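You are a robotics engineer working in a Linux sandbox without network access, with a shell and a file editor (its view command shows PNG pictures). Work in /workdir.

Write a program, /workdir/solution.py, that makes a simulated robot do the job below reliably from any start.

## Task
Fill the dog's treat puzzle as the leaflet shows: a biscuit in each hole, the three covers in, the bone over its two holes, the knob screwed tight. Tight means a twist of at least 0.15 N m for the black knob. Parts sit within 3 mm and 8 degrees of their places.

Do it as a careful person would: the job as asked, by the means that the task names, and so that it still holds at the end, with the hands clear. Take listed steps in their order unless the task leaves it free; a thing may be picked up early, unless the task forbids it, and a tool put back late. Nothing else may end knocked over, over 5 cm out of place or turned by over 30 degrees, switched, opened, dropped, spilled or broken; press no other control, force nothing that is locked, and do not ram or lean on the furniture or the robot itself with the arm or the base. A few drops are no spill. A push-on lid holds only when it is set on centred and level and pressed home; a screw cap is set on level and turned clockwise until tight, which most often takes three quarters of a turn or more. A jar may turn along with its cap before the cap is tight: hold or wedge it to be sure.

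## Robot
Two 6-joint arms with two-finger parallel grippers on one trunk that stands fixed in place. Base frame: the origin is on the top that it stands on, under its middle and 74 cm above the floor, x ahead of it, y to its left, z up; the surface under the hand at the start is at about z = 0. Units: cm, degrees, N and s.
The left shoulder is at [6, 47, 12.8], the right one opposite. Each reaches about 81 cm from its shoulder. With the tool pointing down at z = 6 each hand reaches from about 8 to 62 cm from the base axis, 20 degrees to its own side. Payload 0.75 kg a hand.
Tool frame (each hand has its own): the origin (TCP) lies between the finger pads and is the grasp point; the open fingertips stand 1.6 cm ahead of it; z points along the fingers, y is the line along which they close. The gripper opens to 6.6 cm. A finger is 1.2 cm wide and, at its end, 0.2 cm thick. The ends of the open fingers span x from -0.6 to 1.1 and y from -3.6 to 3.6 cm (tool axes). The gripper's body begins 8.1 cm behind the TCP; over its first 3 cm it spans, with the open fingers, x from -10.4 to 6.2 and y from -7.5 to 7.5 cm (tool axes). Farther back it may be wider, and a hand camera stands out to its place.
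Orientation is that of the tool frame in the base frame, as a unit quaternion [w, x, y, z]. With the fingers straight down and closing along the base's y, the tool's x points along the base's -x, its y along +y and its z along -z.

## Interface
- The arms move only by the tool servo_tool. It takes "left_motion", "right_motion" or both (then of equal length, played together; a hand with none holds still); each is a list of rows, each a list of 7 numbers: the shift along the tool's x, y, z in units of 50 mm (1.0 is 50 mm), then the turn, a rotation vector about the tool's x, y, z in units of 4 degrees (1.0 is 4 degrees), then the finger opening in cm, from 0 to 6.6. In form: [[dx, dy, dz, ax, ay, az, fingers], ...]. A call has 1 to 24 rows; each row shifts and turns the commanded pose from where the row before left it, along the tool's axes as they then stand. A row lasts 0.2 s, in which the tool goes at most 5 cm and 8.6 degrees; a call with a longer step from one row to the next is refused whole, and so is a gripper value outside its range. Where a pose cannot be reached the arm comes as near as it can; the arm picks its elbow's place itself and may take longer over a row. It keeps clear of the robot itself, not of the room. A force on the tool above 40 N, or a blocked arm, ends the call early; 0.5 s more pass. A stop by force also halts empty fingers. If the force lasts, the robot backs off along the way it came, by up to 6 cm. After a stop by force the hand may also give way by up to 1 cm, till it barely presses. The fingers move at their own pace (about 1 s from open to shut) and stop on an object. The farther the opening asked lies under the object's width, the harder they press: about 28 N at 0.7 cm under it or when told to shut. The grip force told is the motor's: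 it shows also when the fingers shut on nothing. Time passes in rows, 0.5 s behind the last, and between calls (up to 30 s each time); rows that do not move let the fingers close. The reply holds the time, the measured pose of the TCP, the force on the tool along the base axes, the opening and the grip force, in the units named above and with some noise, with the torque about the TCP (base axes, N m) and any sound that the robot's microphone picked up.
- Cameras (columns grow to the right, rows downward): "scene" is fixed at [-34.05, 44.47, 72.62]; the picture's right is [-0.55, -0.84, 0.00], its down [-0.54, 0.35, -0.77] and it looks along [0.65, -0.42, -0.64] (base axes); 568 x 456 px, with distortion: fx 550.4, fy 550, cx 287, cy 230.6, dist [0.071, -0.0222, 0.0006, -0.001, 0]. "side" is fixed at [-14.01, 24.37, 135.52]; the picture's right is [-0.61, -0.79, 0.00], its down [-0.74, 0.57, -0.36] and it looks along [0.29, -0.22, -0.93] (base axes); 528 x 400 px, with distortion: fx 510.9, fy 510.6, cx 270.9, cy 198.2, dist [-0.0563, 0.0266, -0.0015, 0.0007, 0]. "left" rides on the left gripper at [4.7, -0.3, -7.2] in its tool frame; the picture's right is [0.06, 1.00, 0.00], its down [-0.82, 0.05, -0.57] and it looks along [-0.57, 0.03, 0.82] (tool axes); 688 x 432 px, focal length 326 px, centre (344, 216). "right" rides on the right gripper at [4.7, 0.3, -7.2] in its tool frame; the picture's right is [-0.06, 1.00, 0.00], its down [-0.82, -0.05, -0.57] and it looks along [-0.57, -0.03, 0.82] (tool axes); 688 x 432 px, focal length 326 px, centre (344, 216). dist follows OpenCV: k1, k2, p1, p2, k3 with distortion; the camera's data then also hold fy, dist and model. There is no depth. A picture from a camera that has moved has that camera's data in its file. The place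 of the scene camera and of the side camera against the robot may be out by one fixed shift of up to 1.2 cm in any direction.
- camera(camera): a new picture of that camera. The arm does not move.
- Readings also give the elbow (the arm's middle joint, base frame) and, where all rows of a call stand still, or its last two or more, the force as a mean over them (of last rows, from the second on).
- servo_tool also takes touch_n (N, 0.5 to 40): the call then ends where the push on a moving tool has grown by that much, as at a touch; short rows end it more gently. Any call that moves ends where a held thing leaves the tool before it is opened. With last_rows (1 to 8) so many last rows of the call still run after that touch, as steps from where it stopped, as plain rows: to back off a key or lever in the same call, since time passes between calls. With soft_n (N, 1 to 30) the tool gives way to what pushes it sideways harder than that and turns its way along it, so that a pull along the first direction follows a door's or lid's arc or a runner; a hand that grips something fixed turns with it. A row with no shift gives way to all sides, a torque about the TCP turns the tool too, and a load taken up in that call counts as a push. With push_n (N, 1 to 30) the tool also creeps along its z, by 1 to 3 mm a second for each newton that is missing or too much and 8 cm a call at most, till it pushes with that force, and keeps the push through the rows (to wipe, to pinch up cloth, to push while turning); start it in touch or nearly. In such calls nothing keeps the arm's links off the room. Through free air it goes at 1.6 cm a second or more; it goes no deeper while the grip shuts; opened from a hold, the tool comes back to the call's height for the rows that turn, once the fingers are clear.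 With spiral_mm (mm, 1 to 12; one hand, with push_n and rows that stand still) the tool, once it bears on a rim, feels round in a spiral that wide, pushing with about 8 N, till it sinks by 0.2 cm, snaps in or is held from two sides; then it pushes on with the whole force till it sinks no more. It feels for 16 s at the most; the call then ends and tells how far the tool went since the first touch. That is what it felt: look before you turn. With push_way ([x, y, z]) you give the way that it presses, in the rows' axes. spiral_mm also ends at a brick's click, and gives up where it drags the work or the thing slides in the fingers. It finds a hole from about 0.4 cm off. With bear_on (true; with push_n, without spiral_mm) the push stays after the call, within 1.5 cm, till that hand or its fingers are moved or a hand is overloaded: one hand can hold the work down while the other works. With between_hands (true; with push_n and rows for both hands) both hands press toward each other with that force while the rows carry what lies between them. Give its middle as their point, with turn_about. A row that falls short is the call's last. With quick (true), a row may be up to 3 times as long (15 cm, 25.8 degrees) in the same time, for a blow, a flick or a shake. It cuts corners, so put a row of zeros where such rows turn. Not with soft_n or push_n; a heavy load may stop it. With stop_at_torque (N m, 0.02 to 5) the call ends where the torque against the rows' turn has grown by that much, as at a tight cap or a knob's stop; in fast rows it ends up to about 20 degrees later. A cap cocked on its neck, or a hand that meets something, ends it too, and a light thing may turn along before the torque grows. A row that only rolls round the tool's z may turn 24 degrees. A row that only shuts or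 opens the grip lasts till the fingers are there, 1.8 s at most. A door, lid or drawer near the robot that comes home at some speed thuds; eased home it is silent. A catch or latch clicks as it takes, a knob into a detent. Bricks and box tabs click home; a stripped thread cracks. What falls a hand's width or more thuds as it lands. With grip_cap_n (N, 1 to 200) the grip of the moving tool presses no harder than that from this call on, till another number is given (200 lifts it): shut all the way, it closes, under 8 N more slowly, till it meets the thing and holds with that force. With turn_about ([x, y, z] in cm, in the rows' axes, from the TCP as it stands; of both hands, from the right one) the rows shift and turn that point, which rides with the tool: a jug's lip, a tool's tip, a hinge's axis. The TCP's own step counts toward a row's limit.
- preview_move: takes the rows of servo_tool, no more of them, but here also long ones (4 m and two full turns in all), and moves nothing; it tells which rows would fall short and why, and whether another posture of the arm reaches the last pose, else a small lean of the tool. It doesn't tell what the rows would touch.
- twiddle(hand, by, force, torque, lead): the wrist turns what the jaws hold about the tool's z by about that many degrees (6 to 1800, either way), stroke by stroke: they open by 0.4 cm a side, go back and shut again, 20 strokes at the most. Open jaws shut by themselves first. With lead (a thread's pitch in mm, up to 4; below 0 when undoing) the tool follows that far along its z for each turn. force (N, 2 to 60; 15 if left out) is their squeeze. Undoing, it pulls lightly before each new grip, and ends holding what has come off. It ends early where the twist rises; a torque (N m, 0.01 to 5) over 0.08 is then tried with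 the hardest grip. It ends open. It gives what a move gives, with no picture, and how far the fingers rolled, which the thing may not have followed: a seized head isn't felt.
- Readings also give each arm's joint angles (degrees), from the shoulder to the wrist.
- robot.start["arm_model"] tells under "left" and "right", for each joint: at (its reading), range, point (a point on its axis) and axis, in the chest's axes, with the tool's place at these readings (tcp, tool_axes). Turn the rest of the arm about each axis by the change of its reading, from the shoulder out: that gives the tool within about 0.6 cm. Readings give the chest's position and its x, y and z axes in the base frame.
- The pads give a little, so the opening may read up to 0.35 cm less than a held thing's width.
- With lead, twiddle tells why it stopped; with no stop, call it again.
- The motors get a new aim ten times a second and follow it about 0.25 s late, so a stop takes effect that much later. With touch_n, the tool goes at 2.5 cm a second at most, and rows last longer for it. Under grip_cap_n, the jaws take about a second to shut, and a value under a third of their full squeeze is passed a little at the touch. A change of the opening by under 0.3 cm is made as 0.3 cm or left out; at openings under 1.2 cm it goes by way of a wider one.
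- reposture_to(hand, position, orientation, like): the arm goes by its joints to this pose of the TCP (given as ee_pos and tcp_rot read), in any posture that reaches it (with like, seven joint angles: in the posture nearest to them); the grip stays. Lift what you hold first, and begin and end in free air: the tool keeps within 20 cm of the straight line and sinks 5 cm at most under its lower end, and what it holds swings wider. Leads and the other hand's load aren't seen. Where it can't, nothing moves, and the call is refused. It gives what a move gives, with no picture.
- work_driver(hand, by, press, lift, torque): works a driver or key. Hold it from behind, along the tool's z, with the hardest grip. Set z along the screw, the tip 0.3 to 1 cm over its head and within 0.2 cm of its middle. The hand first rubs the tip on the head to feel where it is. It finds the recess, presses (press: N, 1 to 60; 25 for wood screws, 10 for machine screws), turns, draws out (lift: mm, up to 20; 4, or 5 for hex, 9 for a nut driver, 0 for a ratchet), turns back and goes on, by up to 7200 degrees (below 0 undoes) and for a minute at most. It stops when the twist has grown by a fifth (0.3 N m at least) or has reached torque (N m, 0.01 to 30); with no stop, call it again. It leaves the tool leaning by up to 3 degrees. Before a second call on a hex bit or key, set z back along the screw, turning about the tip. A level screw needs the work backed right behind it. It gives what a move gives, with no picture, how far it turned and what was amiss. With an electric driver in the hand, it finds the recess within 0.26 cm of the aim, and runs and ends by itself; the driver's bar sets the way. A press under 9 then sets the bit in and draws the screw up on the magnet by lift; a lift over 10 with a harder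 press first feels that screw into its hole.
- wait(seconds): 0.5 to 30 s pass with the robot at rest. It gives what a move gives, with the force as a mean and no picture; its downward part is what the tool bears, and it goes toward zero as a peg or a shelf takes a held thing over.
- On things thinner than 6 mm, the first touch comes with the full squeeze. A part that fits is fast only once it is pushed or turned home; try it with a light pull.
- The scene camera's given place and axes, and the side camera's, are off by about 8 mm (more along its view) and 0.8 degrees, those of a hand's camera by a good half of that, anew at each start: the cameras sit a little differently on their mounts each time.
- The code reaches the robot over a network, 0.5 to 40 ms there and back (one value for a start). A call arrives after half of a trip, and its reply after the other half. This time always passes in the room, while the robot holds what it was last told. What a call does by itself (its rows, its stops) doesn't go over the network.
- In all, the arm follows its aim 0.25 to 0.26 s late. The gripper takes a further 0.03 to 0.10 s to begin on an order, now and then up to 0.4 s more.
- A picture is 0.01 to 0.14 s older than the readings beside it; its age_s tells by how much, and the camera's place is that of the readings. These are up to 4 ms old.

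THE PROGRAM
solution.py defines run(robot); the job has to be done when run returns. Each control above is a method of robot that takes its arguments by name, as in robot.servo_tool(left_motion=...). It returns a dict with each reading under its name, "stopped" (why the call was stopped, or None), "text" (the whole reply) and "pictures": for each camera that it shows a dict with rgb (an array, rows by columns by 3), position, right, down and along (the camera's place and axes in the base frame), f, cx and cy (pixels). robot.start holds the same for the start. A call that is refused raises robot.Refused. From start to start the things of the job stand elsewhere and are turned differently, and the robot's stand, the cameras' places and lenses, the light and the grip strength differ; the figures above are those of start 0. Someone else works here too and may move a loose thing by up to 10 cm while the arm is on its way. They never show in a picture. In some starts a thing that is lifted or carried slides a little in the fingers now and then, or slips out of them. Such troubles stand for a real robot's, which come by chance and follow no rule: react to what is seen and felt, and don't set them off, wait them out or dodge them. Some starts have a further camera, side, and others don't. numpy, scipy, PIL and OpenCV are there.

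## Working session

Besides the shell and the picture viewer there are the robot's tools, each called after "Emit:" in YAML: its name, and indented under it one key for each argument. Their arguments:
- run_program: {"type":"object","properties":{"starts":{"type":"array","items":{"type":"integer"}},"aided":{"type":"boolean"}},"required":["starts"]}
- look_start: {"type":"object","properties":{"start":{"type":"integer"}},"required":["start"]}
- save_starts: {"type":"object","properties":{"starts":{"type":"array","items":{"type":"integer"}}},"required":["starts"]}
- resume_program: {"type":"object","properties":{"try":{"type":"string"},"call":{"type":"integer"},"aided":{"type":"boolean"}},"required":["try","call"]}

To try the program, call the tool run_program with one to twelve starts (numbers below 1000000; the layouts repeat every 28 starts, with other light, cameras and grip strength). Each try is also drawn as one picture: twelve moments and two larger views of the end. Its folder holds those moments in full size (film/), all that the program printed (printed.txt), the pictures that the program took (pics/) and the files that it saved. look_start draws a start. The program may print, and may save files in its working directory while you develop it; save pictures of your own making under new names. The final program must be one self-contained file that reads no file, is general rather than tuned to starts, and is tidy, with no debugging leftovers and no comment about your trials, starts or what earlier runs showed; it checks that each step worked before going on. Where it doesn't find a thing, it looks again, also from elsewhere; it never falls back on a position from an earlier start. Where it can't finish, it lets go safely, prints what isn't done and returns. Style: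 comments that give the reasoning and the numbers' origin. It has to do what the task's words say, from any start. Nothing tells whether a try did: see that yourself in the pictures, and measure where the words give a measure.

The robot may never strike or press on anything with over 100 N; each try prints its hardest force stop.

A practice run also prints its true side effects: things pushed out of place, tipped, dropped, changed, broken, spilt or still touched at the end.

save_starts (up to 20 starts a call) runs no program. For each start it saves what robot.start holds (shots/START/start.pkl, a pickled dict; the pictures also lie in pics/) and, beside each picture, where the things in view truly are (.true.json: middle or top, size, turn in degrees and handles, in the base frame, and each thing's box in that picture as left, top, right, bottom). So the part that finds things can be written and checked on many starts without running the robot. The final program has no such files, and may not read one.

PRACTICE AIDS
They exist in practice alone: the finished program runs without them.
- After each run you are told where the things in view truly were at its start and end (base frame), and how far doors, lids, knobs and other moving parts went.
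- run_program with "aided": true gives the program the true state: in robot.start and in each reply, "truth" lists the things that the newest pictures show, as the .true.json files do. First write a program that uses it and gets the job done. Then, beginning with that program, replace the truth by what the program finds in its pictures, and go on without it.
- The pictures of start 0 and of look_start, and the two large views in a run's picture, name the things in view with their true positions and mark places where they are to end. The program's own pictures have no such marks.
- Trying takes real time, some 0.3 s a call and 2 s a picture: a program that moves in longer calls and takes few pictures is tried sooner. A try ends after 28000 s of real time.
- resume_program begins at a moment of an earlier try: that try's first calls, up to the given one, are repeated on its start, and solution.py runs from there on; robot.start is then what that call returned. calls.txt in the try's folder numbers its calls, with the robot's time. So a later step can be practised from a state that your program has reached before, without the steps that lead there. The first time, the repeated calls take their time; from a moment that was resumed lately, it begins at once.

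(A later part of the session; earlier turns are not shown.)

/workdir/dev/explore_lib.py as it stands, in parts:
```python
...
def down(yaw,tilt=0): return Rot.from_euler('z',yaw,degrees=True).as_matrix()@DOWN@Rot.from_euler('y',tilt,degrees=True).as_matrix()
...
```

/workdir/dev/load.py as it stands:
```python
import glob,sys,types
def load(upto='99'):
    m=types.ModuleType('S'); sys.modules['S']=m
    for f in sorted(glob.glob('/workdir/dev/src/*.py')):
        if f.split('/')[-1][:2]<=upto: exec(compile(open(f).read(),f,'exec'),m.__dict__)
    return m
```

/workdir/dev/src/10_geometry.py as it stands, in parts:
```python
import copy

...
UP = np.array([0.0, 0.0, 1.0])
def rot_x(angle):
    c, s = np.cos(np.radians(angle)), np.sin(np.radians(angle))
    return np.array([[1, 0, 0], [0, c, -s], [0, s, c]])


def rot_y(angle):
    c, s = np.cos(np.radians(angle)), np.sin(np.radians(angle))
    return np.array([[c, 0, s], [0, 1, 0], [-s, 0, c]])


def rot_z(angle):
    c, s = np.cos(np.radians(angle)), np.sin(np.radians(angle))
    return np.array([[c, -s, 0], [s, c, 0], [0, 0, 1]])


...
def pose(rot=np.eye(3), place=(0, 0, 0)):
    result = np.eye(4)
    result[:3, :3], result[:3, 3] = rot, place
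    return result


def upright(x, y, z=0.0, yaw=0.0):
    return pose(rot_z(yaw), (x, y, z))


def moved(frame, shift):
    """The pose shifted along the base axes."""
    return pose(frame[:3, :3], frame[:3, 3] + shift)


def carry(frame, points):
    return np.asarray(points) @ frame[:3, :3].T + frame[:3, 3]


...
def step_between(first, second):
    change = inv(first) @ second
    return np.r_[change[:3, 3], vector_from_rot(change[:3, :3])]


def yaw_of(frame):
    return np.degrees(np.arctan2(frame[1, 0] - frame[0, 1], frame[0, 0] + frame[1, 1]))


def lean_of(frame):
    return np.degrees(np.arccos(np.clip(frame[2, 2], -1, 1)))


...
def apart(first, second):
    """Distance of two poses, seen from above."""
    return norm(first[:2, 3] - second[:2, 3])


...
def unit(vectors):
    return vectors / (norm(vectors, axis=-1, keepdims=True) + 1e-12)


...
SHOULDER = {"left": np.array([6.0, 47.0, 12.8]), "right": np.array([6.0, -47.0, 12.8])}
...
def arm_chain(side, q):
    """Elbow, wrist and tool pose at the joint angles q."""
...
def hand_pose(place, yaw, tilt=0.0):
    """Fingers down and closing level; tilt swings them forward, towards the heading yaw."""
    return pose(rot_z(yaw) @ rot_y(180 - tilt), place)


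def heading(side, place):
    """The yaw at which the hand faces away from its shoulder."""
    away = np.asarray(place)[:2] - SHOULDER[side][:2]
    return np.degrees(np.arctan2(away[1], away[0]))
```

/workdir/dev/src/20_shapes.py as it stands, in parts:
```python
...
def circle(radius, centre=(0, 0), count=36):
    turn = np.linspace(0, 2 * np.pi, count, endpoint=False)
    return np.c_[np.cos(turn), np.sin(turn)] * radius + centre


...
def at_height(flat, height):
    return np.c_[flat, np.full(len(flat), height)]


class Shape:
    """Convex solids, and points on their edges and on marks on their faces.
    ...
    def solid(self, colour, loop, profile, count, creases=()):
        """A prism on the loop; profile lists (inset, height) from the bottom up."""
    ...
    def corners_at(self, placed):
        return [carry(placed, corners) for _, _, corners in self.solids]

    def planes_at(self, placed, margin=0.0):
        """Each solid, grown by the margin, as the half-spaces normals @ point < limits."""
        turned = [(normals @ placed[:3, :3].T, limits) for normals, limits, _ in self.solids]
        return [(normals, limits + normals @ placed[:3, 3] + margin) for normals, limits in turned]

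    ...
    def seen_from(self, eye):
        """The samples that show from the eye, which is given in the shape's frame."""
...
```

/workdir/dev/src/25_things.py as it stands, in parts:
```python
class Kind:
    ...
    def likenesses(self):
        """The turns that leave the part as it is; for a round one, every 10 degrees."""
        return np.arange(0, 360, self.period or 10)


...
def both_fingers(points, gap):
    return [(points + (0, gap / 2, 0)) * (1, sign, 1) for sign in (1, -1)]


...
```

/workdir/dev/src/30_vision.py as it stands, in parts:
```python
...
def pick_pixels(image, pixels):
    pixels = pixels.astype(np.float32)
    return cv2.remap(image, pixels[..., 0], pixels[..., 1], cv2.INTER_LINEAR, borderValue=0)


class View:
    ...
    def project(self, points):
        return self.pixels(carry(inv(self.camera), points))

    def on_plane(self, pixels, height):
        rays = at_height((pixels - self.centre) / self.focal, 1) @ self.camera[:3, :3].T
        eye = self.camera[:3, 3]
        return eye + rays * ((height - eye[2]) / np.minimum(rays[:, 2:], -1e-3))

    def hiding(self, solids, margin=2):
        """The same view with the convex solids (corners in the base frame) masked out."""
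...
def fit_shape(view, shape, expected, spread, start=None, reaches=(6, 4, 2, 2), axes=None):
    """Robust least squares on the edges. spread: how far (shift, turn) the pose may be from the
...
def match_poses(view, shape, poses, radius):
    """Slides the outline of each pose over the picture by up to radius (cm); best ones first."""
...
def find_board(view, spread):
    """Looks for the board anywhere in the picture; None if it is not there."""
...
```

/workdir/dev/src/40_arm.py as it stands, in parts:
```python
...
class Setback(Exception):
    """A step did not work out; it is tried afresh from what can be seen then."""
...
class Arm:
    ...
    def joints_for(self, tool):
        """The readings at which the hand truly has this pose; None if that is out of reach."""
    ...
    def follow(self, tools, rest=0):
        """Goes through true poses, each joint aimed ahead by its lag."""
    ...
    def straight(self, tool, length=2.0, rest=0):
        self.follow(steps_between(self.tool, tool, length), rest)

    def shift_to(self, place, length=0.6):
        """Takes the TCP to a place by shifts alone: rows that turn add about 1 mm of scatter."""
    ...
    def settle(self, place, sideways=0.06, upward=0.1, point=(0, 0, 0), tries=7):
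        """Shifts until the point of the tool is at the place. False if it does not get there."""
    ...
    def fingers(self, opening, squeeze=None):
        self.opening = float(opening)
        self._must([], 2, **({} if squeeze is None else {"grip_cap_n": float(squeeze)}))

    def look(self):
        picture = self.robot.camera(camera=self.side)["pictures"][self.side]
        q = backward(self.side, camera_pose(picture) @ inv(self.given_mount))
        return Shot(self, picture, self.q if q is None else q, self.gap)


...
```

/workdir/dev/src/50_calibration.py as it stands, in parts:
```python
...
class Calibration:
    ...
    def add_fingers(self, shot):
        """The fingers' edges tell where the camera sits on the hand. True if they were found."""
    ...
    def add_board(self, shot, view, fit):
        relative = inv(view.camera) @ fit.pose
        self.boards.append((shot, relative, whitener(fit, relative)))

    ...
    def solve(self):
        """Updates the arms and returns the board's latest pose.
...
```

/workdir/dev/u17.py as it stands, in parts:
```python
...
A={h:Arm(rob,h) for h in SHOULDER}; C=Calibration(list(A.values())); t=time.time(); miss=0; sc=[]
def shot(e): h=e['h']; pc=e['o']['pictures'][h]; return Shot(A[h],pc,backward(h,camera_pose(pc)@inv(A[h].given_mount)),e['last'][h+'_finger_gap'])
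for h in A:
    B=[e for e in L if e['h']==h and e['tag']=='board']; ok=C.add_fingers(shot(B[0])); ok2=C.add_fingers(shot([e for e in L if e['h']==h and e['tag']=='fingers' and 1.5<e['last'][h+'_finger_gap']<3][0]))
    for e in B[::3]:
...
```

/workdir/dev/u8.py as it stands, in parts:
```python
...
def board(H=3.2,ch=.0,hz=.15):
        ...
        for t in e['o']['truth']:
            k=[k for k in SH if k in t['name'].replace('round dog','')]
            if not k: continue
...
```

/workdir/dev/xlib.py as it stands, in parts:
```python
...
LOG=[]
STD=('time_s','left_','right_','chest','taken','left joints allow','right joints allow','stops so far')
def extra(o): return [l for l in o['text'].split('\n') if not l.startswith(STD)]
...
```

View /workdir/view/m1.png

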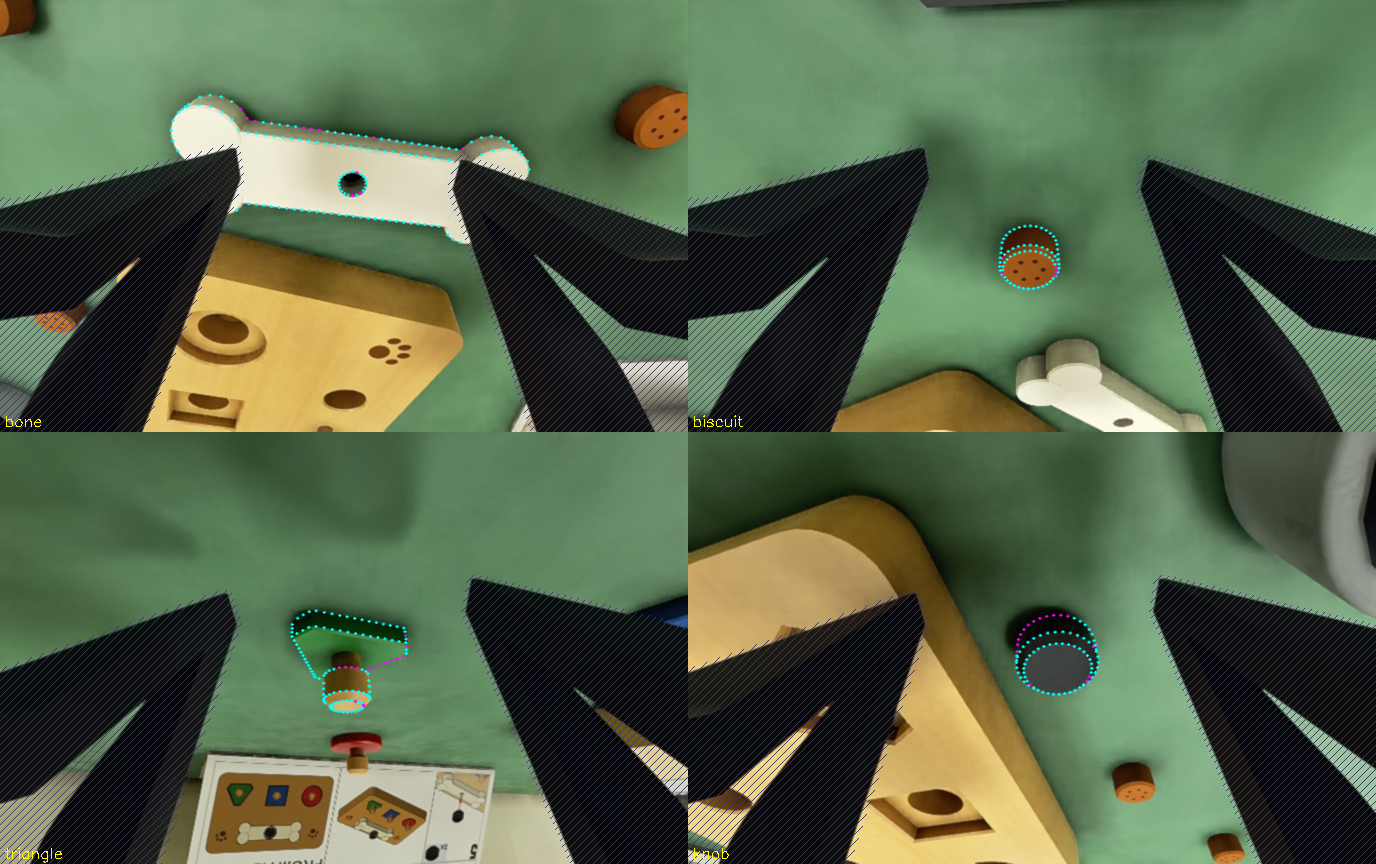

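```bash
cd /workdir/dev/src; cat > 60_scene.py <<'E'
# ---------------------------------------------------------------------------
# What is known of the table: where things lie, and what the hands must keep clear of.
# ---------------------------------------------------------------------------


class Thing:
    def __init__(self, kind, placed):
        self.kind, self.pose = kind, placed


class Seat:
    """A part's place in the board's frame. rim: the height at which it first meets the board."""

    def __init__(self, kind, centre, height, rim, name):
        self.kind, self.local, self.rim, self.name = kind, upright(*centre, height), rim, name
        self.filled = False


def leaflet_steps():
    """The seats in the order of the leaflet."""
    seats = [Seat(BISCUIT, centre, -RECESS_DEPTH - 1.7, -RECESS_DEPTH, f"biscuit under the {kind.name}")
             for kind, (centre, _) in RECESSES.items()]
    seats += [Seat(BISCUIT, centre, -1.9, 0, "biscuit under the bone") for centre in PLAIN_HOLES]
    seats += [Seat(kind, centre, -RECESS_DEPTH, 0, kind.name) for kind, (centre, _) in RECESSES.items()]
    return seats + [Seat(BONE, STUD, 0, STUD_HEIGHT, "bone"), Seat(KNOB, STUD, BONE.height, STUD_HEIGHT, "knob")]


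def rod(start, end, radius):
    """A round bar between two points, as a shape and its pose."""
    start, end = np.array(start, float), np.array(end, float)
    along = unit(end - start)
    across = unit(np.cross(along, (0.02, 1, 0.03)))
    shape = Shape().solid(None, circle(radius / np.cos(np.pi / 8), count=8), [(0, 0), (0, norm(end - start))], 0)
    return shape, pose(np.c_[across, np.cross(along, across), along], start)


# The robot's trunk, which leans back, and the arms' feet.
ROBOT_PARTS = [rod((0, 0, 0), (0, 0, 4.5), 6.0), rod((0, 0, 0), (0, 0, 9), 4.5), rod((0, 0, 8), (-18, 0, 48), 3.0)]
for shoulder in SHOULDER.values():
    ROBOT_PARTS += [rod(shoulder * (1, 1, 0), shoulder * (1, 1, 0.15), 11.0),
                    rod(shoulder * (1, 1, 0), shoulder * (1, 1, 1.4), 6.0)]
WORK_AREA = np.array([[-9.0, -62.0], [70.0, 62.0]])  # the table top; walls stand close beyond it


def fit_spread(kind, shift, lean, turn):
    return [shift, shift, 0.3, lean, lean, turn if kind.period else 0.1]


def locate(view, kind, near, radius, any_yaw=False):
    """Fits an upright part within radius of a pose; None if it is not there."""
    turns = np.arange(0, kind.period, 10) - kind.period / 2 if any_yaw and kind.period else [0]
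    fits = []
    for start in match_poses(view, kind.shape, [near @ upright(0, 0, 0, turn) for turn in turns], radius)[:3]:
        ray = start[:3, 3] - view.camera[:3, 3]
        start = moved(start, ray * (near[2, 3] - start[2, 3]) / ray[2])
        fits.append(fit_shape(view, kind.shape, start, fit_spread(kind, 1.0, 1.0, 10)))
    best = max(fits, key=lambda fit: fit.count, default=None)
    if best is None or best.score < 0.55 or abs(best.pose[2, 3] - near[2, 3]) > 0.7:
        return None
    showing = len(kind.shape.seen_from(carry(inv(best.pose), view.camera[:3, 3]))["point"])
    return best if best.count > 0.35 * showing else None


class Scene:
    def __init__(self, arms):
        self.arms = arms
        self.board = self.leaflet = None
        self.doubt = 4.0  # how far the hands may be off, as long as they are not calibrated
        self.seats = leaflet_steps()
        self.loose = []
        spots = np.stack(np.meshgrid(*(np.arange(*ends, 2.0) for ends in WORK_AREA.T)), -1).reshape(-1, 2)
        reach = np.min([norm(spots - shoulder[:2], axis=1) for shoulder in SHOULDER.values()], 0)
        self.spots = at_height(spots[(reach > 11) & (reach < 68) & (norm(spots, axis=1) > 6)], 0.8)
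        self.unseen = np.ones(len(self.spots), bool)

    def seated(self):
        return [Thing(seat.kind, self.board @ seat.local) for seat in self.seats if seat.filled]

    def tall_things(self, arm):
        """All that stands higher than the parts, as (shape, pose), without this arm."""
        things = list(ROBOT_PARTS)
        if self.leaflet is not None:
            things.append((LEAFLET, self.leaflet @ LEAFLET_UPRIGHT))
        for other in self.arms:
            if other is not arm:
                elbow, wrist, tool = arm_chain(other.side, other.q + other.offsets)
                things += [rod(SHOULDER[other.side], elbow, 5.0), rod(elbow, wrist, 5.0),
                           rod(*carry(tool, [(0, 0, 2), (0, 0, -24)]), 6.0),
                           rod(*carry(tool, [(-2, 0, -7), (-2, 0, -14)]), 9.0)]
        return things

    def obstacles(self, arm, but=None, near_margin=0.2):
        bodies = [(shape, placed, 1.0 + self.doubt) for shape, placed in self.tall_things(arm)]
        if self.board is not None:
            bodies.append((BOARD, self.board, near_margin + self.doubt))
            bodies += [(thing.kind.shape, thing.pose, near_margin)
                       for thing in self.loose + self.seated() if thing is not but]
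        return Obstacles(bodies)

    def clear_view(self, view, arm):
        """The view without what might be mistaken for a part: the leaflet's drawings, the robot."""
        return view.hiding([corners for shape, placed in self.tall_things(arm) for corners in shape.corners_at(placed)])

    def board_view(self, view):
        """The view without the parts that cover marks of the board."""
        screens = []
        for thing in self.seated():
            shrink = np.diag([0.8, 0.8, 1, 1]) if thing.kind in RECESSES else np.eye(4)
            if thing.kind is not BISCUIT:
                screens += thing.kind.shape.corners_at(thing.pose @ shrink)
        return view.hiding(screens)

    def track_board(self, view):
        """Refits the board, which may have been slid. False if the view does not pin it down."""
        fit = fit_shape(self.board_view(view), BOARD, self.board, [0.5, 0.5, 0.15, 0.3, 0.3, 1.5], reaches=(10, 6, 4, 2, 2))
        if fit.score < 0.7:
            fit = find_board(view, [2, 2, 0.15, 0.3, 0.3, 5])
            if fit is None:
                return False
        level = np.ix_([0, 1, 5], [0, 1, 5])
        if (np.sqrt(np.diag(inv(fit.information[level] + 1e-6 * np.eye(3)))) > (0.06, 0.06, 0.5)).any():
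            return False
        self.board = fit.pose
        return True

    def survey(self, view, arm):
        """Enters the parts that a view shows on the table, and ticks off the area seen."""
        view = self.clear_view(view, arm).hiding(BOARD.corners_at(self.board))
        pixels = view.project(self.spots)[:, None] + circle(12, count=6)
        close = norm(self.spots - view.camera[:3, 3], axis=1) < 55
        self.unseen &= ~((pick_pixels(view.free, pixels).min(1) > 0.99) & close)
        for kind in KINDS:
            for near in self._blobs(view, kind):
                fit = locate(view, kind, near, 0.5 + 0.4 * kind.radius, any_yaw=True)
                if fit is not None:
                    self.enter(kind, fit.pose)

    def _blobs(self, view, kind):
        """Poses at the patches of the part's colour that are about its size."""
        mask = ((view.maps[kind.colour] > 0.5) & (view.free > 0)).astype(np.uint8)
        _, _, stats, middles = cv2.connectedComponentsWithStats(cv2.morphologyEx(mask, cv2.MORPH_OPEN, np.ones((3, 3))))
        for area, place in zip(stats[1:, cv2.CC_STAT_AREA], view.on_plane(middles[1:], 0.8)):
            local = carry(inv(view.camera), place)
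            size = area * (local[2] / view.focal) ** 2
            footprint = cv2.contourArea(cv2.convexHull(kind.shape.corners()[:, :2].astype(np.float32)))
            inside = (place[:2] > WORK_AREA[0]).all() and (place[:2] < WORK_AREA[1]).all()
            if inside and norm(local) < 60 and 0.15 < size / footprint < 4:
                yield upright(*place[:2])

    def enter(self, kind, placed):
        """Notes a part. There is one of each kind, but for the biscuits."""
        same = [thing for thing in self.loose
                if thing.kind is kind and (kind is not BISCUIT or apart(thing.pose, placed) < 2.0)]
        yaw = yaw_of(placed)
        if not same:
            self.loose.append(Thing(kind, upright(*placed[:3, 3], yaw)))
            return
        before = yaw_of(same[0].pose)
        same[0].pose = upright(*placed[:3, 3], before + wrap(yaw - before, kind.period) if kind.period else before)

    def find_leaflet(self, views):
        """Tries poses of the sheet: it should be pale inside, with table just below its lower edge."""
        across = np.linspace(-20, 20, 11)
        inside = carry(SHEET_IN_LEAFLET, [(x, y, 0) for x in (-14.3, -8, 0) for y in across])
        outside = np.array([(-1.0, y, 0) for y in across] + [(x, y, 0) for x in (0, 2) for y in (-22.5, 22.5)] * 2)
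        places = at_height(np.stack(np.meshgrid(np.arange(30, 70, 1.0), np.arange(-40, 41, 2.0)), -1).reshape(-1, 2), 0)
        best = (0.0, None)
        for yaw in range(-40, 41, 4):
            total = np.zeros(len(places))
            for view in views:
                for points, sign in ((inside, 0.5), (outside, -1)):
                    pixels = view.project(places[:, None] + points @ rot_z(yaw).T)
                    table = pick_pixels(view.maps["table"] * view.free, pixels)
                    pale = pick_pixels(view.maps["white"] * view.free, pixels) if sign > 0 else 0
                    total += (sign * (pale - table)).sum(1)
            best = max(best, (total.max(), upright(*places[np.argmax(total)], yaw)), key=lambda pair: pair[0])
        if best[0] > 10:
            self.leaflet = best[1]


class Obstacles:
    """Convex solids, each grown by its margin."""

    def __init__(self, bodies):
        self.planes, boxes = [], []
        for shape, placed, margin in bodies:
            self.planes += shape.planes_at(placed, margin)
            boxes += [(corners.min(0) - margin - 2, corners.max(0) + margin + 2) for corners in shape.corners_at(placed)]
        self.low, self.high = np.array(boxes).transpose(1, 0, 2)

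    def room(self, points):
        """The least distance of the points from any solid, counted up to 2 cm."""
        near = ((points[:, None] > self.low) & (points[:, None] < self.high)).all(2)
        least = 2.0
        for number in np.flatnonzero(near.any(0)):
            normals, limits = self.planes[number]
            least = min(least, (points[near[:, number]] @ normals.T - limits).max(1).min())
        return least
E
cat > 70_plan.py <<'E'
# ---------------------------------------------------------------------------
# Choosing grips and ways.
# ---------------------------------------------------------------------------

CARRY_HEIGHT = 8.0  # of fingertips and load: above the board with its covers, stud and knob
SIDE_ROOM = 0.8  # between each open finger and the part
TILTS = (0, 8, 16, 24, 32)


def hand_points(gap, load=None):
    return np.vstack(both_fingers(FINGER_HULL, gap) + [GRIPPER_BODY] + ([] if load is None else [load]))


def hand_room(arm, tool, points, obstacles):
    """Room round the hand and the forearm at a pose; minus infinity where it is out of reach."""
    q = arm.joints_for(tool)
    if q is None:
        return -np.inf
    elbow, wrist, _ = arm_chain(arm.side, q + arm.offsets)
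    forearm = np.linspace(wrist, elbow, 5)[1:-1, None] + at_height(circle(3.5, count=4), -3.0)
    points = np.vstack([carry(tool, points), forearm.reshape(-1, 3)])
    walls = min(WORK_AREA[1, 0] - points[:, 0].max(), WORK_AREA[1, 1] - abs(points[:, 1]).max()) + 2
    return min(obstacles.room(points), walls, points[:, 2].min())


def grip_pose(kind, yaw, tilt):
    """The hand in the part's frame. A tilted fingertip hangs lower, so it is raised by that."""
    hand = hand_pose((0, 0, 0), yaw, tilt)
    height = kind.tips + 0.4 + 0.4 * abs(np.sin(np.radians(tilt)))
    return moved(hand, height * UP - hand[:3, :3] @ PAD)


def hover(arm, tool, rise, along_fingers=False):
    """The pose raised, and drawn towards the shoulder as far as that takes to reach it."""
    raised = moved(tool, rise * (tool[:3, 2] / tool[2, 2] if along_fingers else UP))
    inward = unit((SHOULDER[arm.side] - tool[:3, 3]) * (1, 1, 0))
    options = (moved(raised, distance * inward) for distance in np.arange(0, 12, 0.5))
    return next((option for option in options if arm.joints_for(option) is not None), raised)


def strain(arm, tool, rise, points, obstacles):
    """How awkward it is to come down by rise to this pose: infinite if it cannot be done."""
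    top = arm.joints_for(moved(tool, rise * UP))
    if top is None:
        return np.inf
    room = hand_room(arm, tool, points, obstacles)
    if room > 0:
        room = min(room, hand_room(arm, moved(tool, rise * UP), points, obstacles))
    if room <= 0:
        return np.inf
    return (max(0, 45 - top[2]) / 12) ** 2 + (top[5] / 110) ** 2 + (top[3] / 40) ** 2 + 4 * max(0, 0.6 - room)


class Move:
    """One arm's way to take a part and set it down: its grip, and the part's turn at the goal."""

    def __init__(self, cost=np.inf, arm=None, grip=None, turn=0.0):
        self.cost, self.arm, self.grip, self.turn = cost, arm, grip, turn


def plan_move(scene, thing, source, goal, rise, tilts=TILTS):
    """The easiest move. The part stays level, so the hand's tilt is the same at both ends."""
    kind, best = thing.kind, Move()
    points = hand_points(kind.width + 2 * SIDE_ROOM)
    yaws = (0, 180) if kind is BONE else range(0, 360, 10)  # the bone is gripped across its bar
    for arm in scene.arms:
        if max(norm(end[:2, 3] - SHOULDER[arm.side][:2]) for end in (source, goal)) > 72:
            continue
        obstacles = scene.obstacles(arm, but=thing, with_other_arm=False)
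        for tilt in sorted([*tilts, *(-tilt for tilt in tilts[1:])], key=abs):
            base = (tilt / 11) ** 2 * (1 if tilt > 0 else 1.5)
            if base > best.cost:
                continue

            @functools.cache
            def setting(yaw):
                tool = goal @ grip_pose(kind, yaw, tilt)
                return strain(arm, moved(tool, rise[0] * UP), rise[1] - rise[0], points, obstacles)

            for yaw in yaws:
                grip = grip_pose(kind, yaw, tilt)
                taking = base + strain(arm, source @ grip, 1.5, points, obstacles)
                if taking < best.cost:
                    turn = min(kind.likenesses(), key=lambda turn: setting((yaw + turn) % 360))
                    cost = taking + setting((yaw + turn) % 360)
                    if cost < best.cost:
                        best = Move(cost, arm, grip, turn)
    return best


def polar(side, tool):
    """A pose as seen from the shoulder: bearing, distance, height, and yaw, tilt and roll."""
    bearing = heading(side, tool[:3, 3])
    angles = Rotation.from_matrix(rot_z(-bearing) @ tool[:3, :3] @ rot_y(180)).as_euler("ZYX", degrees=True)
    return np.array([bearing, norm(tool[:2, 3] - SHOULDER[side][:2]), tool[2, 3], *angles])


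def from_polar(side, values):
    bearing, distance, height, yaw, pitch, roll = values
    place = SHOULDER[side] * (1, 1, 0) + rot_z(bearing) @ (distance, 0, height)
    return pose(rot_z(bearing + yaw) @ rot_y(pitch) @ rot_x(roll) @ rot_y(180), place)


def plan_way(arm, goal, points, obstacles):
    """Legs of poses to the goal: up, round the shoulder and down, as low and direct as is clear."""
    ends = polar(arm.side, arm.tool), polar(arm.side, goal)
    needed = min(0.0, hand_room(arm, arm.tool, points, obstacles) - 0.3, hand_room(arm, goal, points, obstacles) - 0.3)
    hanging = max(end[2, 3] - carry(end, points)[:, 2].min() for end in (arm.tool, goal))
    detours = [(lift, farthest, level) for lift in (0, 4, 9, 16) for farthest in (75, 58, 52, 45, 38, 30) for level in (1, 0)]
    for lift, farthest, keep_tilt in sorted(detours, key=lambda way: way[0] - 0.3 * way[1] - 3 * way[2]):
        vias = [np.array([end[0], min(end[1], farthest), max(end[2], CARRY_HEIGHT + hanging + lift), *end[3:]])
                for end in ends]
        if not keep_tilt:
            vias[0][3] = vias[1][3] = 0
        corners, legs = [ends[0], *vias, ends[1]], []
        for first, second in zip(corners, corners[1:]):
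            change = abs(second - first) / (3.0 / np.radians(max(first[1], second[1])), 3.0, 3.0, 6.0, 6.0, 6.0)
            count = int(np.ceil(max(norm(change[:3]), norm(change[3:]) + abs(second - first)[0] / 8)))
            if change.max() > 0.02:
                legs.append([from_polar(arm.side, values) for values in np.linspace(first, second, count + 1)[1:]])
        if all(hand_room(arm, tool, points, obstacles) > max(needed, -9) for leg in legs for tool in leg):
            return legs
    raise Setback(f"the {arm.side} arm has no clear way")


def viewpoint(arm, target, distance, obstacles, turn=0.0, tilt=0.0):
    """A clear pose from which the target shows above the fingers, or else between them."""
    points = hand_points(OPEN)
    bearing = heading(arm.side, target)
    for back in range(0, 30, 3):
        for extra_turn, extra_tilt in ((0, 0), (0, 10), (-35, 0), (35, 0), (0, 20), (-70, 0), (70, 0)):
            hand = hand_pose((0, 0, 0), bearing + turn + extra_turn, tilt + extra_tilt)
            # 16 degrees off the fingers' line, as the camera has it, is the middle of the free rows.
            sight = arm.mount[:3, 3] + (distance + 7.2) * np.array([-np.tan(np.radians(16)), 0, 1])
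            tool = moved(hand, target - hand[:3, :3] @ sight - back * rot_z(bearing)[:, 0])
            q = arm.joints_for(tool)
            if q is not None and q[2] > 35 and hand_room(arm, tool, points, obstacles) > 1.0:
                return tool
    return None
E
python - <<'E'
s=open('60_scene.py').read()
s=s.replace('''    def tall_things(self, arm):
        """All that stands higher than the parts, as (shape, pose), without this arm."""
        things = list(ROBOT_PARTS)''','''    def tall_things(self, arm, with_other_arm=True):
        """All that stands higher than the parts, as (shape, pose), without this arm."""
        things = list(ROBOT_PARTS)''')
s=s.replace("            if other is not arm:\n","            if with_other_arm and other is not arm:\n")
s=s.replace("def obstacles(self, arm, but=None, near_margin=0.2):","def obstacles(self, arm, but=None, near_margin=0.1, with_other_arm=True):")
s=s.replace("for shape, placed in self.tall_things(arm)]\n        if self.board","for shape, placed in self.tall_things(arm, with_other_arm)]\n        if self.board")
open('60_scene.py','w').write(s)
E
sed -i 's/^import copy/import copy\nimport functools/' 10_geometry.py
cat > 80_job.py <<'E'
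# ---------------------------------------------------------------------------
# The job.
# ---------------------------------------------------------------------------

# Views of the board for calibration: distance, turn and tilt of the hand.
CALIBRATION_VIEWS = ((24, 0, 0), (22, 50, 18), (22, -50, 18), (17, -20, -12), (15, 70, 0), (13, 0, 22), (12, -65, 0))


class Job:
    def __init__(self, robot):
        self.robot = robot
        self.arms = [Arm(robot, side) for side in SHOULDER]
        self.scene = Scene(self.arms)
        self.held = self.hold = None  # the part in a hand, and its pose in the tool frame

    # ----- getting about -----

    def load(self):
        return None if self.held is None else carry(self.hold, self.held.kind.shape.corners()[::3])

    def go(self, arm, goal, rest=0):
        points = hand_points(max(arm.opening, arm.gap), self.load())
        legs = plan_way(arm, goal, points, self.scene.obstacles(arm, but=self.held, near_margin=0.8))
        for leg in legs:
            arm.follow(leg, rest if leg is legs[-1] else 0)

    def park(self, arm):
        """Out of the other arm's way, over the hand's own end of the table."""
        goal = hand_pose(SHOULDER[arm.side] * (1, 0.98, 0) + (23, 0, 22), 0)
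        if apart(arm.tool, goal) > 4:
            self.go(arm, goal)

    def travel(self, arm, goal, rest=1):
        for other in self.arms:
            if other is not arm:
                self.park(other)
        self.go(arm, goal, rest)

    def look_at(self, arm, target, distance, turn=0.0, tilt=0.0):
        """A picture of the target, or None if the arm has no place to take it from."""
        tool = viewpoint(arm, target, distance, self.scene.obstacles(arm, with_other_arm=False), turn, tilt)
        if tool is None:
            return None
        if self.held is None:
            arm.opening = OPEN
        self.travel(arm, tool, rest=2)
        return arm.look()

    def nearest_arm(self, place):
        return min(self.arms, key=lambda arm: norm(place[:2] - SHOULDER[arm.side][:2]))

    # ----- getting to know the arms and the table -----

    def calibrate(self):
        scene, calibration, shots = self.scene, Calibration(self.arms), []
        for arm in self.arms:
            self.park(arm)
        for arm in self.arms:
            # First a look across the table from well back, for the leaflet and the board.
            sign = np.sign(SHOULDER[arm.side][1])
            outlooks = [hand_pose((20, 24 * sign, 28), yaw * sign, tilt) for yaw, tilt in ((-30, 22), (-65, 5), (0, 10))]
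            for outlook in outlooks:
                self.travel(arm, outlook, rest=2)
                shots.append(arm.look())
                calibration.add_fingers(shots[-1])
                view = shots[-1].view()
                if scene.leaflet is None:
                    scene.find_leaflet([view])
                fit = find_board(view, [3, 3, 2, 5, 5, 5])
                if fit is not None:
                    calibration.add_board(shots[-1], view, fit)
                    scene.board = upright(*fit.pose[:2, 3], BOARD_TOP, yaw_of(fit.pose))
                if scene.board is not None and scene.leaflet is not None:
                    break
            if scene.board is None:
                raise Setback("the board is nowhere to be seen")
            for distance, turn, tilt in CALIBRATION_VIEWS:
                shot = self.look_at(arm, scene.board[:3, 3], distance, turn, tilt)
                if shot is None:
                    continue
                shots.append(shot)
                view = shot.view()
                fit = find_board(view, [3, 3, 2, 5, 5, 5])
                if fit is not None:
                    calibration.add_board(shot, view, fit)
                    scene.board = calibration.solve()
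            arm.fingers(2.5)
            calibration.add_fingers(arm.look())
            arm.opening = OPEN
        scene.board = calibration.solve()
        scene.doubt = 0.0
        views = [shot.view() for shot in shots]
        scene.find_leaflet(views)
        for shot, view in zip(shots, views):
            scene.survey(view, shot.arm)

    def search(self, kind, near):
        """Looks over the table, from the spots nearest to near outwards, until a part shows."""
        scene = self.scene
        for turn in (0, 60, -60):
            while scene.unseen.any():
                if any(thing.kind is kind for thing in scene.loose):
                    return
                spots = scene.spots[scene.unseen]
                first = spots[np.argmin(norm(spots[:, :2] - near[:2], axis=1))]
                target = spots[norm(spots - first, axis=1) < 16].mean(0)
                arm = self.nearest_arm(target)
                scene.unseen &= norm(scene.spots - first, axis=1) > 5
                shot = self.look_at(arm, target, 26, turn)
                if shot is not None:
                    view = shot.view()
                    scene.track_board(view)
                    scene.survey(view, arm)
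            scene.unseen[:] = True
        raise Setback(f"no {kind.name} is to be seen")

    def see_board(self, arm):
        """Finds the board again after it was not where it was expected."""
        for distance, turn in ((22, 0), (30, 45), (30, -45)):
            shot = self.look_at(arm, self.scene.board[:3, 3], distance, turn)
            if shot is not None and self.scene.track_board(self.without_load(shot)):
                return
        raise Setback("the board is nowhere to be seen")

    # ----- taking a part -----

    def sight(self, arm, thing, radius):
        """Measures a part's place afresh. Raises a setback if it has gone or been moved."""
        view = arm.look().view()
        before = thing.pose
        fit = locate(view, thing.kind, before, radius, any_yaw=radius > 1)
        if fit is None:
            self.scene.loose.remove(thing)
            self.scene.unseen |= norm(self.scene.spots - before[:3, 3], axis=1) < 16
        if fit is None or radius > 1:
            self.scene.survey(view, arm)
        if fit is None:
            raise Setback(f"the {thing.kind.name} is not where it was")
        self.scene.enter(thing.kind, fit.pose)

    def take(self, arm, thing, grip):
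        kind = thing.kind
        arm.opening = OPEN
        self.travel(arm, hover(arm, thing.pose @ grip, CARRY_HEIGHT + 1 - kind.tips, along_fingers=True))
        self.sight(arm, thing, 2.0)
        arm.opening = kind.width + 2 * SIDE_ROOM
        if strain(arm, thing.pose @ grip, 1.5, hand_points(arm.opening), self.scene.obstacles(arm, but=thing)) == np.inf:
            raise Setback(f"there is no room to grip the {kind.name} this way")
        arm.straight(hover(arm, thing.pose @ grip, kind.height - kind.tips + 1.5, along_fingers=True), rest=1)
        self.sight(arm, thing, 0.8)
        pads = carry(thing.pose @ grip, PAD)
        arm.settle(pads + 0.5 * UP, 0.15, 0.3, PAD, tries=2)
        if not arm.settle(pads, 0.08, 0.1, PAD) and norm(pads - carry(arm.tool, PAD)) > 0.25:
            raise Setback(f"the fingers did not get round the {kind.name}")
        arm.fingers(0, kind.squeeze)
        self.held, self.hold = thing, inv(arm.tool) @ thing.pose
        self.scene.loose.remove(thing)
        self.check_grip(arm)
        arm.shift_to(arm.tool[:3, 3] + 1.2 * UP)
        arm.straight(hover(arm, arm.tool, CARRY_HEIGHT - 0.7 - thing.pose[2, 3]))
        self.check_grip(arm)

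    def check_grip(self, arm):
        """The pads give by up to 0.35 cm."""
        if not -0.55 < arm.gap - self.held.kind.width < 0.25:
            raise Setback(f"the {self.held.kind.name} is not in the fingers")

    # ----- setting it down -----

    def without_load(self, shot):
        view = shot.view()
        return view if self.held is None else view.hiding(self.held.kind.shape.corners_at(shot.tool() @ self.hold), 6)

    def measure_hold(self, shot):
        """Finds how the part now sits in the fingers: it may slide and pivot between the pads."""
        kind, tool, view = self.held.kind, shot.tool(), shot.view()
        expected = tool @ self.hold
        pivots = [tool @ pose(rot_y(angle), PAD - rot_y(angle) @ PAD) @ self.hold for angle in (0, -12, 12)]
        spread = [0.5, 0.08, 0.5, 1.5, 6, 6 if kind.period else 1.5]
        fits = [fit_shape(view, kind.shape, expected, spread, start, axes=tool[:3, :3])
                for start in [expected] + match_poses(view, kind.shape, pivots, 0.8)]
        best = max(fits, key=lambda fit: fit.count + 3 * (fit is fits[0]))
        if best.score < 0.5:
            raise Setback(f"the {kind.name} cannot be made out in the fingers")
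        self.hold = inv(tool) @ best.pose

    def line_up(self, arm, seat, turn):
        """Brings the part to just over its seat, with the board and the part measured in one picture."""
        scene = self.scene

        def wanted(height):
            return scene.board @ upright(*seat.local[:2, 3], height, turn)

        for _ in range(4):
            goal = wanted(0)
            self.travel(arm, hover(arm, goal @ inv(self.hold), CARRY_HEIGHT + 0.5 - BOARD_TOP), rest=2)
            shot = arm.look()
            self.check_grip(arm)
            self.measure_hold(shot)
            if not scene.track_board(self.without_load(shot)):
                self.see_board(arm)
            elif apart(goal, wanted(0)) < 1.0:
                break
        else:
            raise Setback("the board keeps moving")
        height = max(seat.rim, 0) + 0.7
        arm.straight(wanted(height + 0.6) @ inv(self.hold))
        for _ in range(5):
            arm.settle(wanted(height)[:3, 3], 0.1, 0.2, self.hold[:3, 3], tries=3)
            shot = arm.look()
            self.check_grip(arm)
            self.measure_hold(shot)
            scene.track_board(self.without_load(shot))
            miss = step_between(wanted(height), shot.tool() @ self.hold)
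            if norm(miss[3:5]) < 1.5 and (abs(miss[5]) < 1.0 or not seat.kind.period):
                if norm(miss[:2]) < 0.25:
                    return wanted
            else:
                arm.straight(wanted(height + 0.4) @ inv(self.hold))
        raise Setback(f"the {seat.kind.name} could not be lined up")

    def lower(self, arm, wanted, heights):
        """Down by steps, each put right sideways. Returns how far it stays above the last."""
        point = self.hold[:3, 3]
        for height, sideways, tries in heights:
            arm.settle(wanted(height)[:3, 3], sideways, 0.08, point, tries)
        return carry(arm.tool, point)[2] - wanted(height)[2, 3]

    def let_go(self, arm, room=0.5):
        width = self.held.kind.width
        self.held = self.hold = None
        arm.fingers(width + 2 * room)

    def withdraw(self, arm, rise=2.5):
        arm.shift_to(arm.tool[:3, 3] + rise * UP)
        arm.opening = OPEN

    def put_in(self, arm, seat, turn):
        wanted = self.line_up(arm, seat, turn)
        kind, bottom = seat.kind, seat.local[2, 3]
        if kind is BISCUIT:
            heights = [(seat.rim + 0.2, 0.1, 5), (seat.rim - kind.tips + 0.2, 0.15, 2)]
        elif kind is BONE:
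            heights = [(seat.rim + 0.15, 0.06, 7), (2.2, 0.1, 2), (1.6, 0.06, 3), (0.8, 0.2, 1), (0.05, 0.2, 2)]
        elif kind is KNOB:
            heights = [(seat.rim + 0.15, 0.05, 9)]
        else:
            heights = [(seat.rim + 0.15, 0.06, 7), (-0.3, 0.15, 1), (bottom + 0.05, 0.2, 2)]
        short = self.lower(arm, wanted, heights)
        if kind is KNOB:
            return self.screw_on(arm, wanted)
        self.let_go(arm, 0.3 if kind is BISCUIT else 0.5)
        self.withdraw(arm, 2.5)
        arm.straight(hover(arm, arm.tool, 2.0, along_fingers=True), rest=2)
        arm.look()
        seat.filled = True
        arm.straight(hover(arm, arm.tool, 1.5))

    def screw_on(self, arm, wanted):
        raise SystemExit

    def put_down(self, arm, spot):
        thing = self.held
        self.travel(arm, hover(arm, spot @ inv(self.hold), CARRY_HEIGHT + 0.5), rest=2)
        self.check_grip(arm)
        self.measure_hold(arm.look())
        arm.straight(moved(spot, 1.5 * UP) @ inv(self.hold))
        self.lower(arm, lambda height: moved(spot, height * UP), [(0.5, 0.3, 1), (0.0, 0.3, 3)])
        self.let_go(arm)
        self.scene.enter(thing.kind, spot)
        self.withdraw(arm)
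        arm.straight(hover(arm, arm.tool, CARRY_HEIGHT - 2.5))

    # ----- the steps -----

    def free_spots(self, thing, goal):
        """Clear places on the table for handing a part over, those best reached first."""
        scene, kind = self.scene, thing.kind
        obstacles = scene.obstacles(None, but=thing, near_margin=1.0, with_other_arm=False)
        reach = np.max([norm(scene.spots[:, :2] - SHOULDER[self.nearest_arm(end[:3, 3]).side][:2], axis=1)
                        for end in (thing.pose, goal)], 0)
        outline = kind.shape.corners()[::2]
        taken = []
        for number in np.argsort(np.maximum(reach, 45) + 0.05 * norm(scene.spots - goal[:3, 3], axis=1) + 5 * scene.unseen):
            place = scene.spots[number]
            if reach[number] > 68 or place[0] < WORK_AREA[0, 0] + 4 + kind.radius or any(norm(place - old) < 5 for old in taken):
                continue
            spots = [upright(*place[:2], 0, yaw) for yaw in (range(0, 180, 30) if kind is BONE else [0])]
            spots = [spot for spot in spots if obstacles.room(carry(spot, outline)) > 0]
            taken += [place] * bool(spots)
            yield from spots

    def plan(self, seat):
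        """The part to fetch and the move; with a spot if it has to be handed over there first."""
        scene, kind = self.scene, seat.kind
        goal = scene.board @ seat.local
        lowest = seat.rim - kind.tips + 0.2 - seat.local[2, 3] if kind is BISCUIT else 0.0
        rise = (lowest, max(seat.rim, 0) + 1.3 - seat.local[2, 3])
        things = [thing for thing in scene.loose if thing.kind is kind]
        thing, move = min(((thing, plan_move(scene, thing, thing.pose, goal, rise)) for thing in things),
                          key=lambda pair: pair[1].cost)
        best = (move.cost, thing, move, None)
        if move.cost > 8:
            thing = min(things, key=lambda thing: apart(thing.pose, goal))
            for spot in itertools.islice(self.free_spots(thing, goal), 24):
                second = plan_move(scene, thing, spot, goal, rise)
                if second.cost + 5 < best[0]:
                    first = plan_move(scene, thing, thing.pose, spot, (0, 1.5))
                    best = min(best, (first.cost + second.cost + 5, thing, first, spot), key=lambda option: option[0])
                if best[0] < 9:
                    break
        if best[0] == np.inf:
            raise Setback(f"no arm can bring the {kind.name} to its place")
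        return best[1:]

    def fill(self, seat):
        while not seat.filled:
            self.search(seat.kind, self.scene.board[:3, 3])
            thing, move, spot = self.plan(seat)
            self.take(move.arm, thing, move.grip)
            if spot is None:
                self.put_in(move.arm, seat, move.turn)
            else:
                self.put_down(move.arm, spot @ upright(0, 0, 0, move.turn))

    def run(self):
        self.calibrate()
        for seat in self.scene.seats:
            self.fill(seat)


def run(robot):
    Job(robot).run()
E
sed -i 's/^import functools/import functools\nimport itertools/' 10_geometry.py
cd ..; cat > harness.py <<'E'
"""dev only: logs all replies, traces the job's steps, replays offline"""
import sys,pickle,time,traceback,functools,copy,os,json
import numpy as np,cv2
np.set_printoptions(precision=2,suppress=True,linewidth=250)
STD=('time_s','left_','right_','chest','taken','left joints allow','right joints allow','stops so far')
class Rec:
    def __init__(s,robot): s._r=robot; s.start=robot.start; s.Refused=robot.Refused; s.log=[]; s.n=0; s.t=0; s.truth=robot.start.get('truth'); s.npic=0
    def __getattr__(s,name):
        def call(**kw):
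            o=getattr(s._r,name)(**kw); s.n+=1; s.t=o.get('time_s',s.t); s.truth=o.get('truth',s.truth); r=dict(o)
            if o.get('pictures'):
                s.npic+=1; r['pictures']={k:{**v,'rgb':cv2.imencode('.png',v['rgb'],[cv2.IMWRITE_PNG_COMPRESSION,1])[1]} for k,v in o['pictures'].items()}
            s.log.append((name,kw,r)); ex=[l for l in o['text'].split('\n') if l and not l.startswith(STD)]
            if ex or o.get('stopped'): print('   ! call',s.n,name,o.get('stopped'),ex)
            return o
        return call
    def save(s): pickle.dump((s.start,s.log),open('rec.pkl','wb'))
class Replay:
    class Refused(Exception): pass
    def __init__(s,d): s.start,s.log=pickle.load(open(d+'/rec.pkl','rb')); s.i=0
    def __getattr__(s,name):
        def call(**kw):
            if s.i>=len(s.log): raise SystemExit('end of log')
            n,k,o=s.log[s.i]; s.i+=1
            if n!=name: raise SystemExit('diverged at %d'%s.i)
            o=dict(o)
            if o.get('pictures'): o['pictures']={k:{**v,'rgb':cv2.imdecode(v['rgb'],1)} for k,v in o['pictures'].items()}
            return o
        return call
def short(S,x):
    if isinstance(x,np.ndarray): return '[%.2f %.2f %.2f|%.1f %.1f]'%(*x[:3,3],S.yaw_of(x),S.lean_of(x)) if x.shape==(4,4) else str(x) if x.size<7 else 'arr'
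    if isinstance(x,(float,np.floating)): return '%.2f'%x
    if isinstance(x,S.Arm): return x.side[0].upper()
    if isinstance(x,S.Thing): return x.kind.name+short(S,x.pose)
    if isinstance(x,(S.Kind,S.Seat)): return x.name
    if isinstance(x,S.Fit): return 'fit%s s%.2f n%d'%(short(S,x.pose),x.score,x.count)
    if isinstance(x,S.Move): return 'move(%.1f %s tilt %.0f turn %d)'%(x.cost,x.arm and x.arm.side,np.degrees(np.arcsin(x.grip[2,0]))*-1 if x.grip is not None else 0,x.turn)
    if isinstance(x,(tuple,list)): return '('+' '.join(short(S,a) for a in x[:6])+')'
    if isinstance(x,(bool,np.bool_,int,str,type(None))): return str(x)
    return '_'
def trace(S,rec,extra={}):
    depth=[0]
    def wrap(cls,name,pre=True,post=None):
        f=getattr(cls,name,None)
        if f is None: return
        @functools.wraps(f)
        def g(*a,**k):
            head=' '*depth[0]+name+' '+' '.join(short(S,x) for x in a[1:])
            if pre: print('#%d t%.0f %s'%(rec.n,rec.t,head))
            depth[0]+=1; n0=rec.n; t0=time.process_time()
            try: r=f(*a,**k)
            except S.Setback as e:
                if not getattr(e,'told',0): e.told=1; print('#%d SETBACK in %s: %s'%(rec.n,name,e))
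                raise
            finally: depth[0]-=1
            if post or not pre: print('#%d   %s -> %s %s'%(rec.n,head if not pre else ' '*depth[0]+name,short(S,r),post(a,r,rec.n-n0,time.process_time()-t0) if post else ''))
            return r
        setattr(cls,name,g)
    def hold(a,r,n,t):
        j=a[0]; P=a[1].tool()@j.hold; tr=[x for x in (rec.truth or []) if j.held.kind.name.split()[0] in x['name'].replace('round dog','') and np.linalg.norm(np.array(x['centre'][:2])-P[:2,3])<3]
        return 'hold %s axis %s at %s %s'%(j.hold[:3,3],j.hold[:3,2]*57.3,short(S,P),[(x['centre'],x['yaw'],x['tilt']) for x in tr] or '')
    J=S.Job
    for n in 'calibrate search see_board take line_up put_in put_down screw_on recover tighten hand_over right_up'.split(): wrap(J,n)
    wrap(J,'plan',False,lambda a,r,n,t:'cpu %.1f'%t); wrap(J,'sight',False); wrap(J,'measure_hold',False,hold); wrap(J,'lower',False)
    wrap(S.Arm,'settle',False,lambda a,r,n,t:'%d calls'%n); wrap(S.Arm,'fingers',False,lambda a,r,n,t:'gap %.2f'%a[0].gap)
    wrap(S.Scene,'track_board',False,lambda a,r,n,t:short(S,a[0].board)); wrap(S.Scene,'find_leaflet',False,lambda a,r,n,t:short(S,a[0].leaflet))
    wrap(S.Calibration,'solve',False,lambda a,r,n,t:'n %d cost %.1f'%(len(a[0].boards),a[0].cost)); wrap(S.Calibration,'add_fingers',False)
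    for n in 'inspect check_seat stroke'.split(): wrap(J,n,False)
    f=S.Scene.enter
    def enter(s,kind,placed,*a,**k):
        n=len(s.loose); r=f(s,kind,placed,*a,**k)
        if len(s.loose)>n: print('#%d    new %s %s'%(rec.n,kind.name,short(S,placed)))
        return r
    S.Scene.enter=enter
def main(robot,after=None,out='out.txt'):
    if out: sys.stdout=open(out,'w',buffering=1)
    from load import load
    S=load(); rec=Rec(robot); trace(S,rec); t=time.time(); job=S.Job(rec)
    if after: after(S,rec,job)
    try: job.run()
    except SystemExit as e: print('exit',e)
    except Exception: traceback.print_exc(file=sys.stdout)
    print('calls',rec.n,'pics',rec.npic,'wall %.0f cpu %.0f'%(time.time()-t,time.process_time()))
    if not isinstance(robot,Replay): rec.save()
    return S,rec,job
E
cat > ../solution.py <<'E'
import sys
sys.path.insert(0,'/workdir/dev')
import harness
def run(robot): harness.main(robot)
E
python -c "
from load import load; S=load()"
```

```text
(no output)
```

Emit:
run_program:
  starts: [1]
  aided: true

```text
start 1: the program ran to its end; ended at 47 s after 22 calls; force stops 0; side effects: none; picture: runs/009_start1/film.png
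truly, at the start (base frame, cm): treat puzzle board middle [20.2, 2.6, 3.2], turned -96.0 degrees; round dog biscuit middle [29.5, 30.2, 0.8], turned 17.0 degrees; round dog biscuit middle [28.6, 39.9, 0.8], turned 0.0 degrees; round dog biscuit middle [18.4, 42.2, 0.8], turned 154.0 degrees; round dog biscuit middle [16.8, 28.7, 0.8], turned 98.0 degrees; round dog biscuit middle [32.6, 45.5, 0.8], turned -79.0 degrees; round cover middle [42.8, -15.6, 1.7], turned -157.0 degrees; square cover middle [27.7, -22.0, 1.7], turned 19.0 degrees; triangle cover middle [21.7, -34.0, 1.7], turned -177.0 degrees; wooden bone middle [57.6, 33.1, 0.8], turned 169.0 degrees; black knob middle [37.0, 9.3, 1.1], turned 130.0 degrees; leaflet middle [61.3, -0.2, 13.3], turned -96.0 degrees
truly, at the end (base frame, cm): treat puzzle board middle [20.2, 2.6, 3.2], turned -96.0 degrees; round dog biscuit middle [29.5, 30.2, 0.8], turned 17.0 degrees; round dog biscuit middle [28.6, 39.9, 0.8], turned 0.0 degrees; round dog biscuit middle [18.4, 42.2, 0.8], turned 154.0 degrees; round dog biscuit middle [16.8, 28.7, 0.8], turned 98.0 degrees; round dog biscuit middle [32.6, 45.5, 0.8], turned -79.0 degrees; round cover middle [42.8, -15.6, 1.7], turned -157.0 degrees; square cover middle [27.7, -22.0, 1.7], turned 19.0 degrees; triangle cover middle [21.7, -34.0, 1.7], turned -177.0 degrees; wooden bone middle [57.6, 33.1, 0.8], turned 169.0 degrees; black knob middle [37.0, 9.3, 1.1], turned 130.0 degrees
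```

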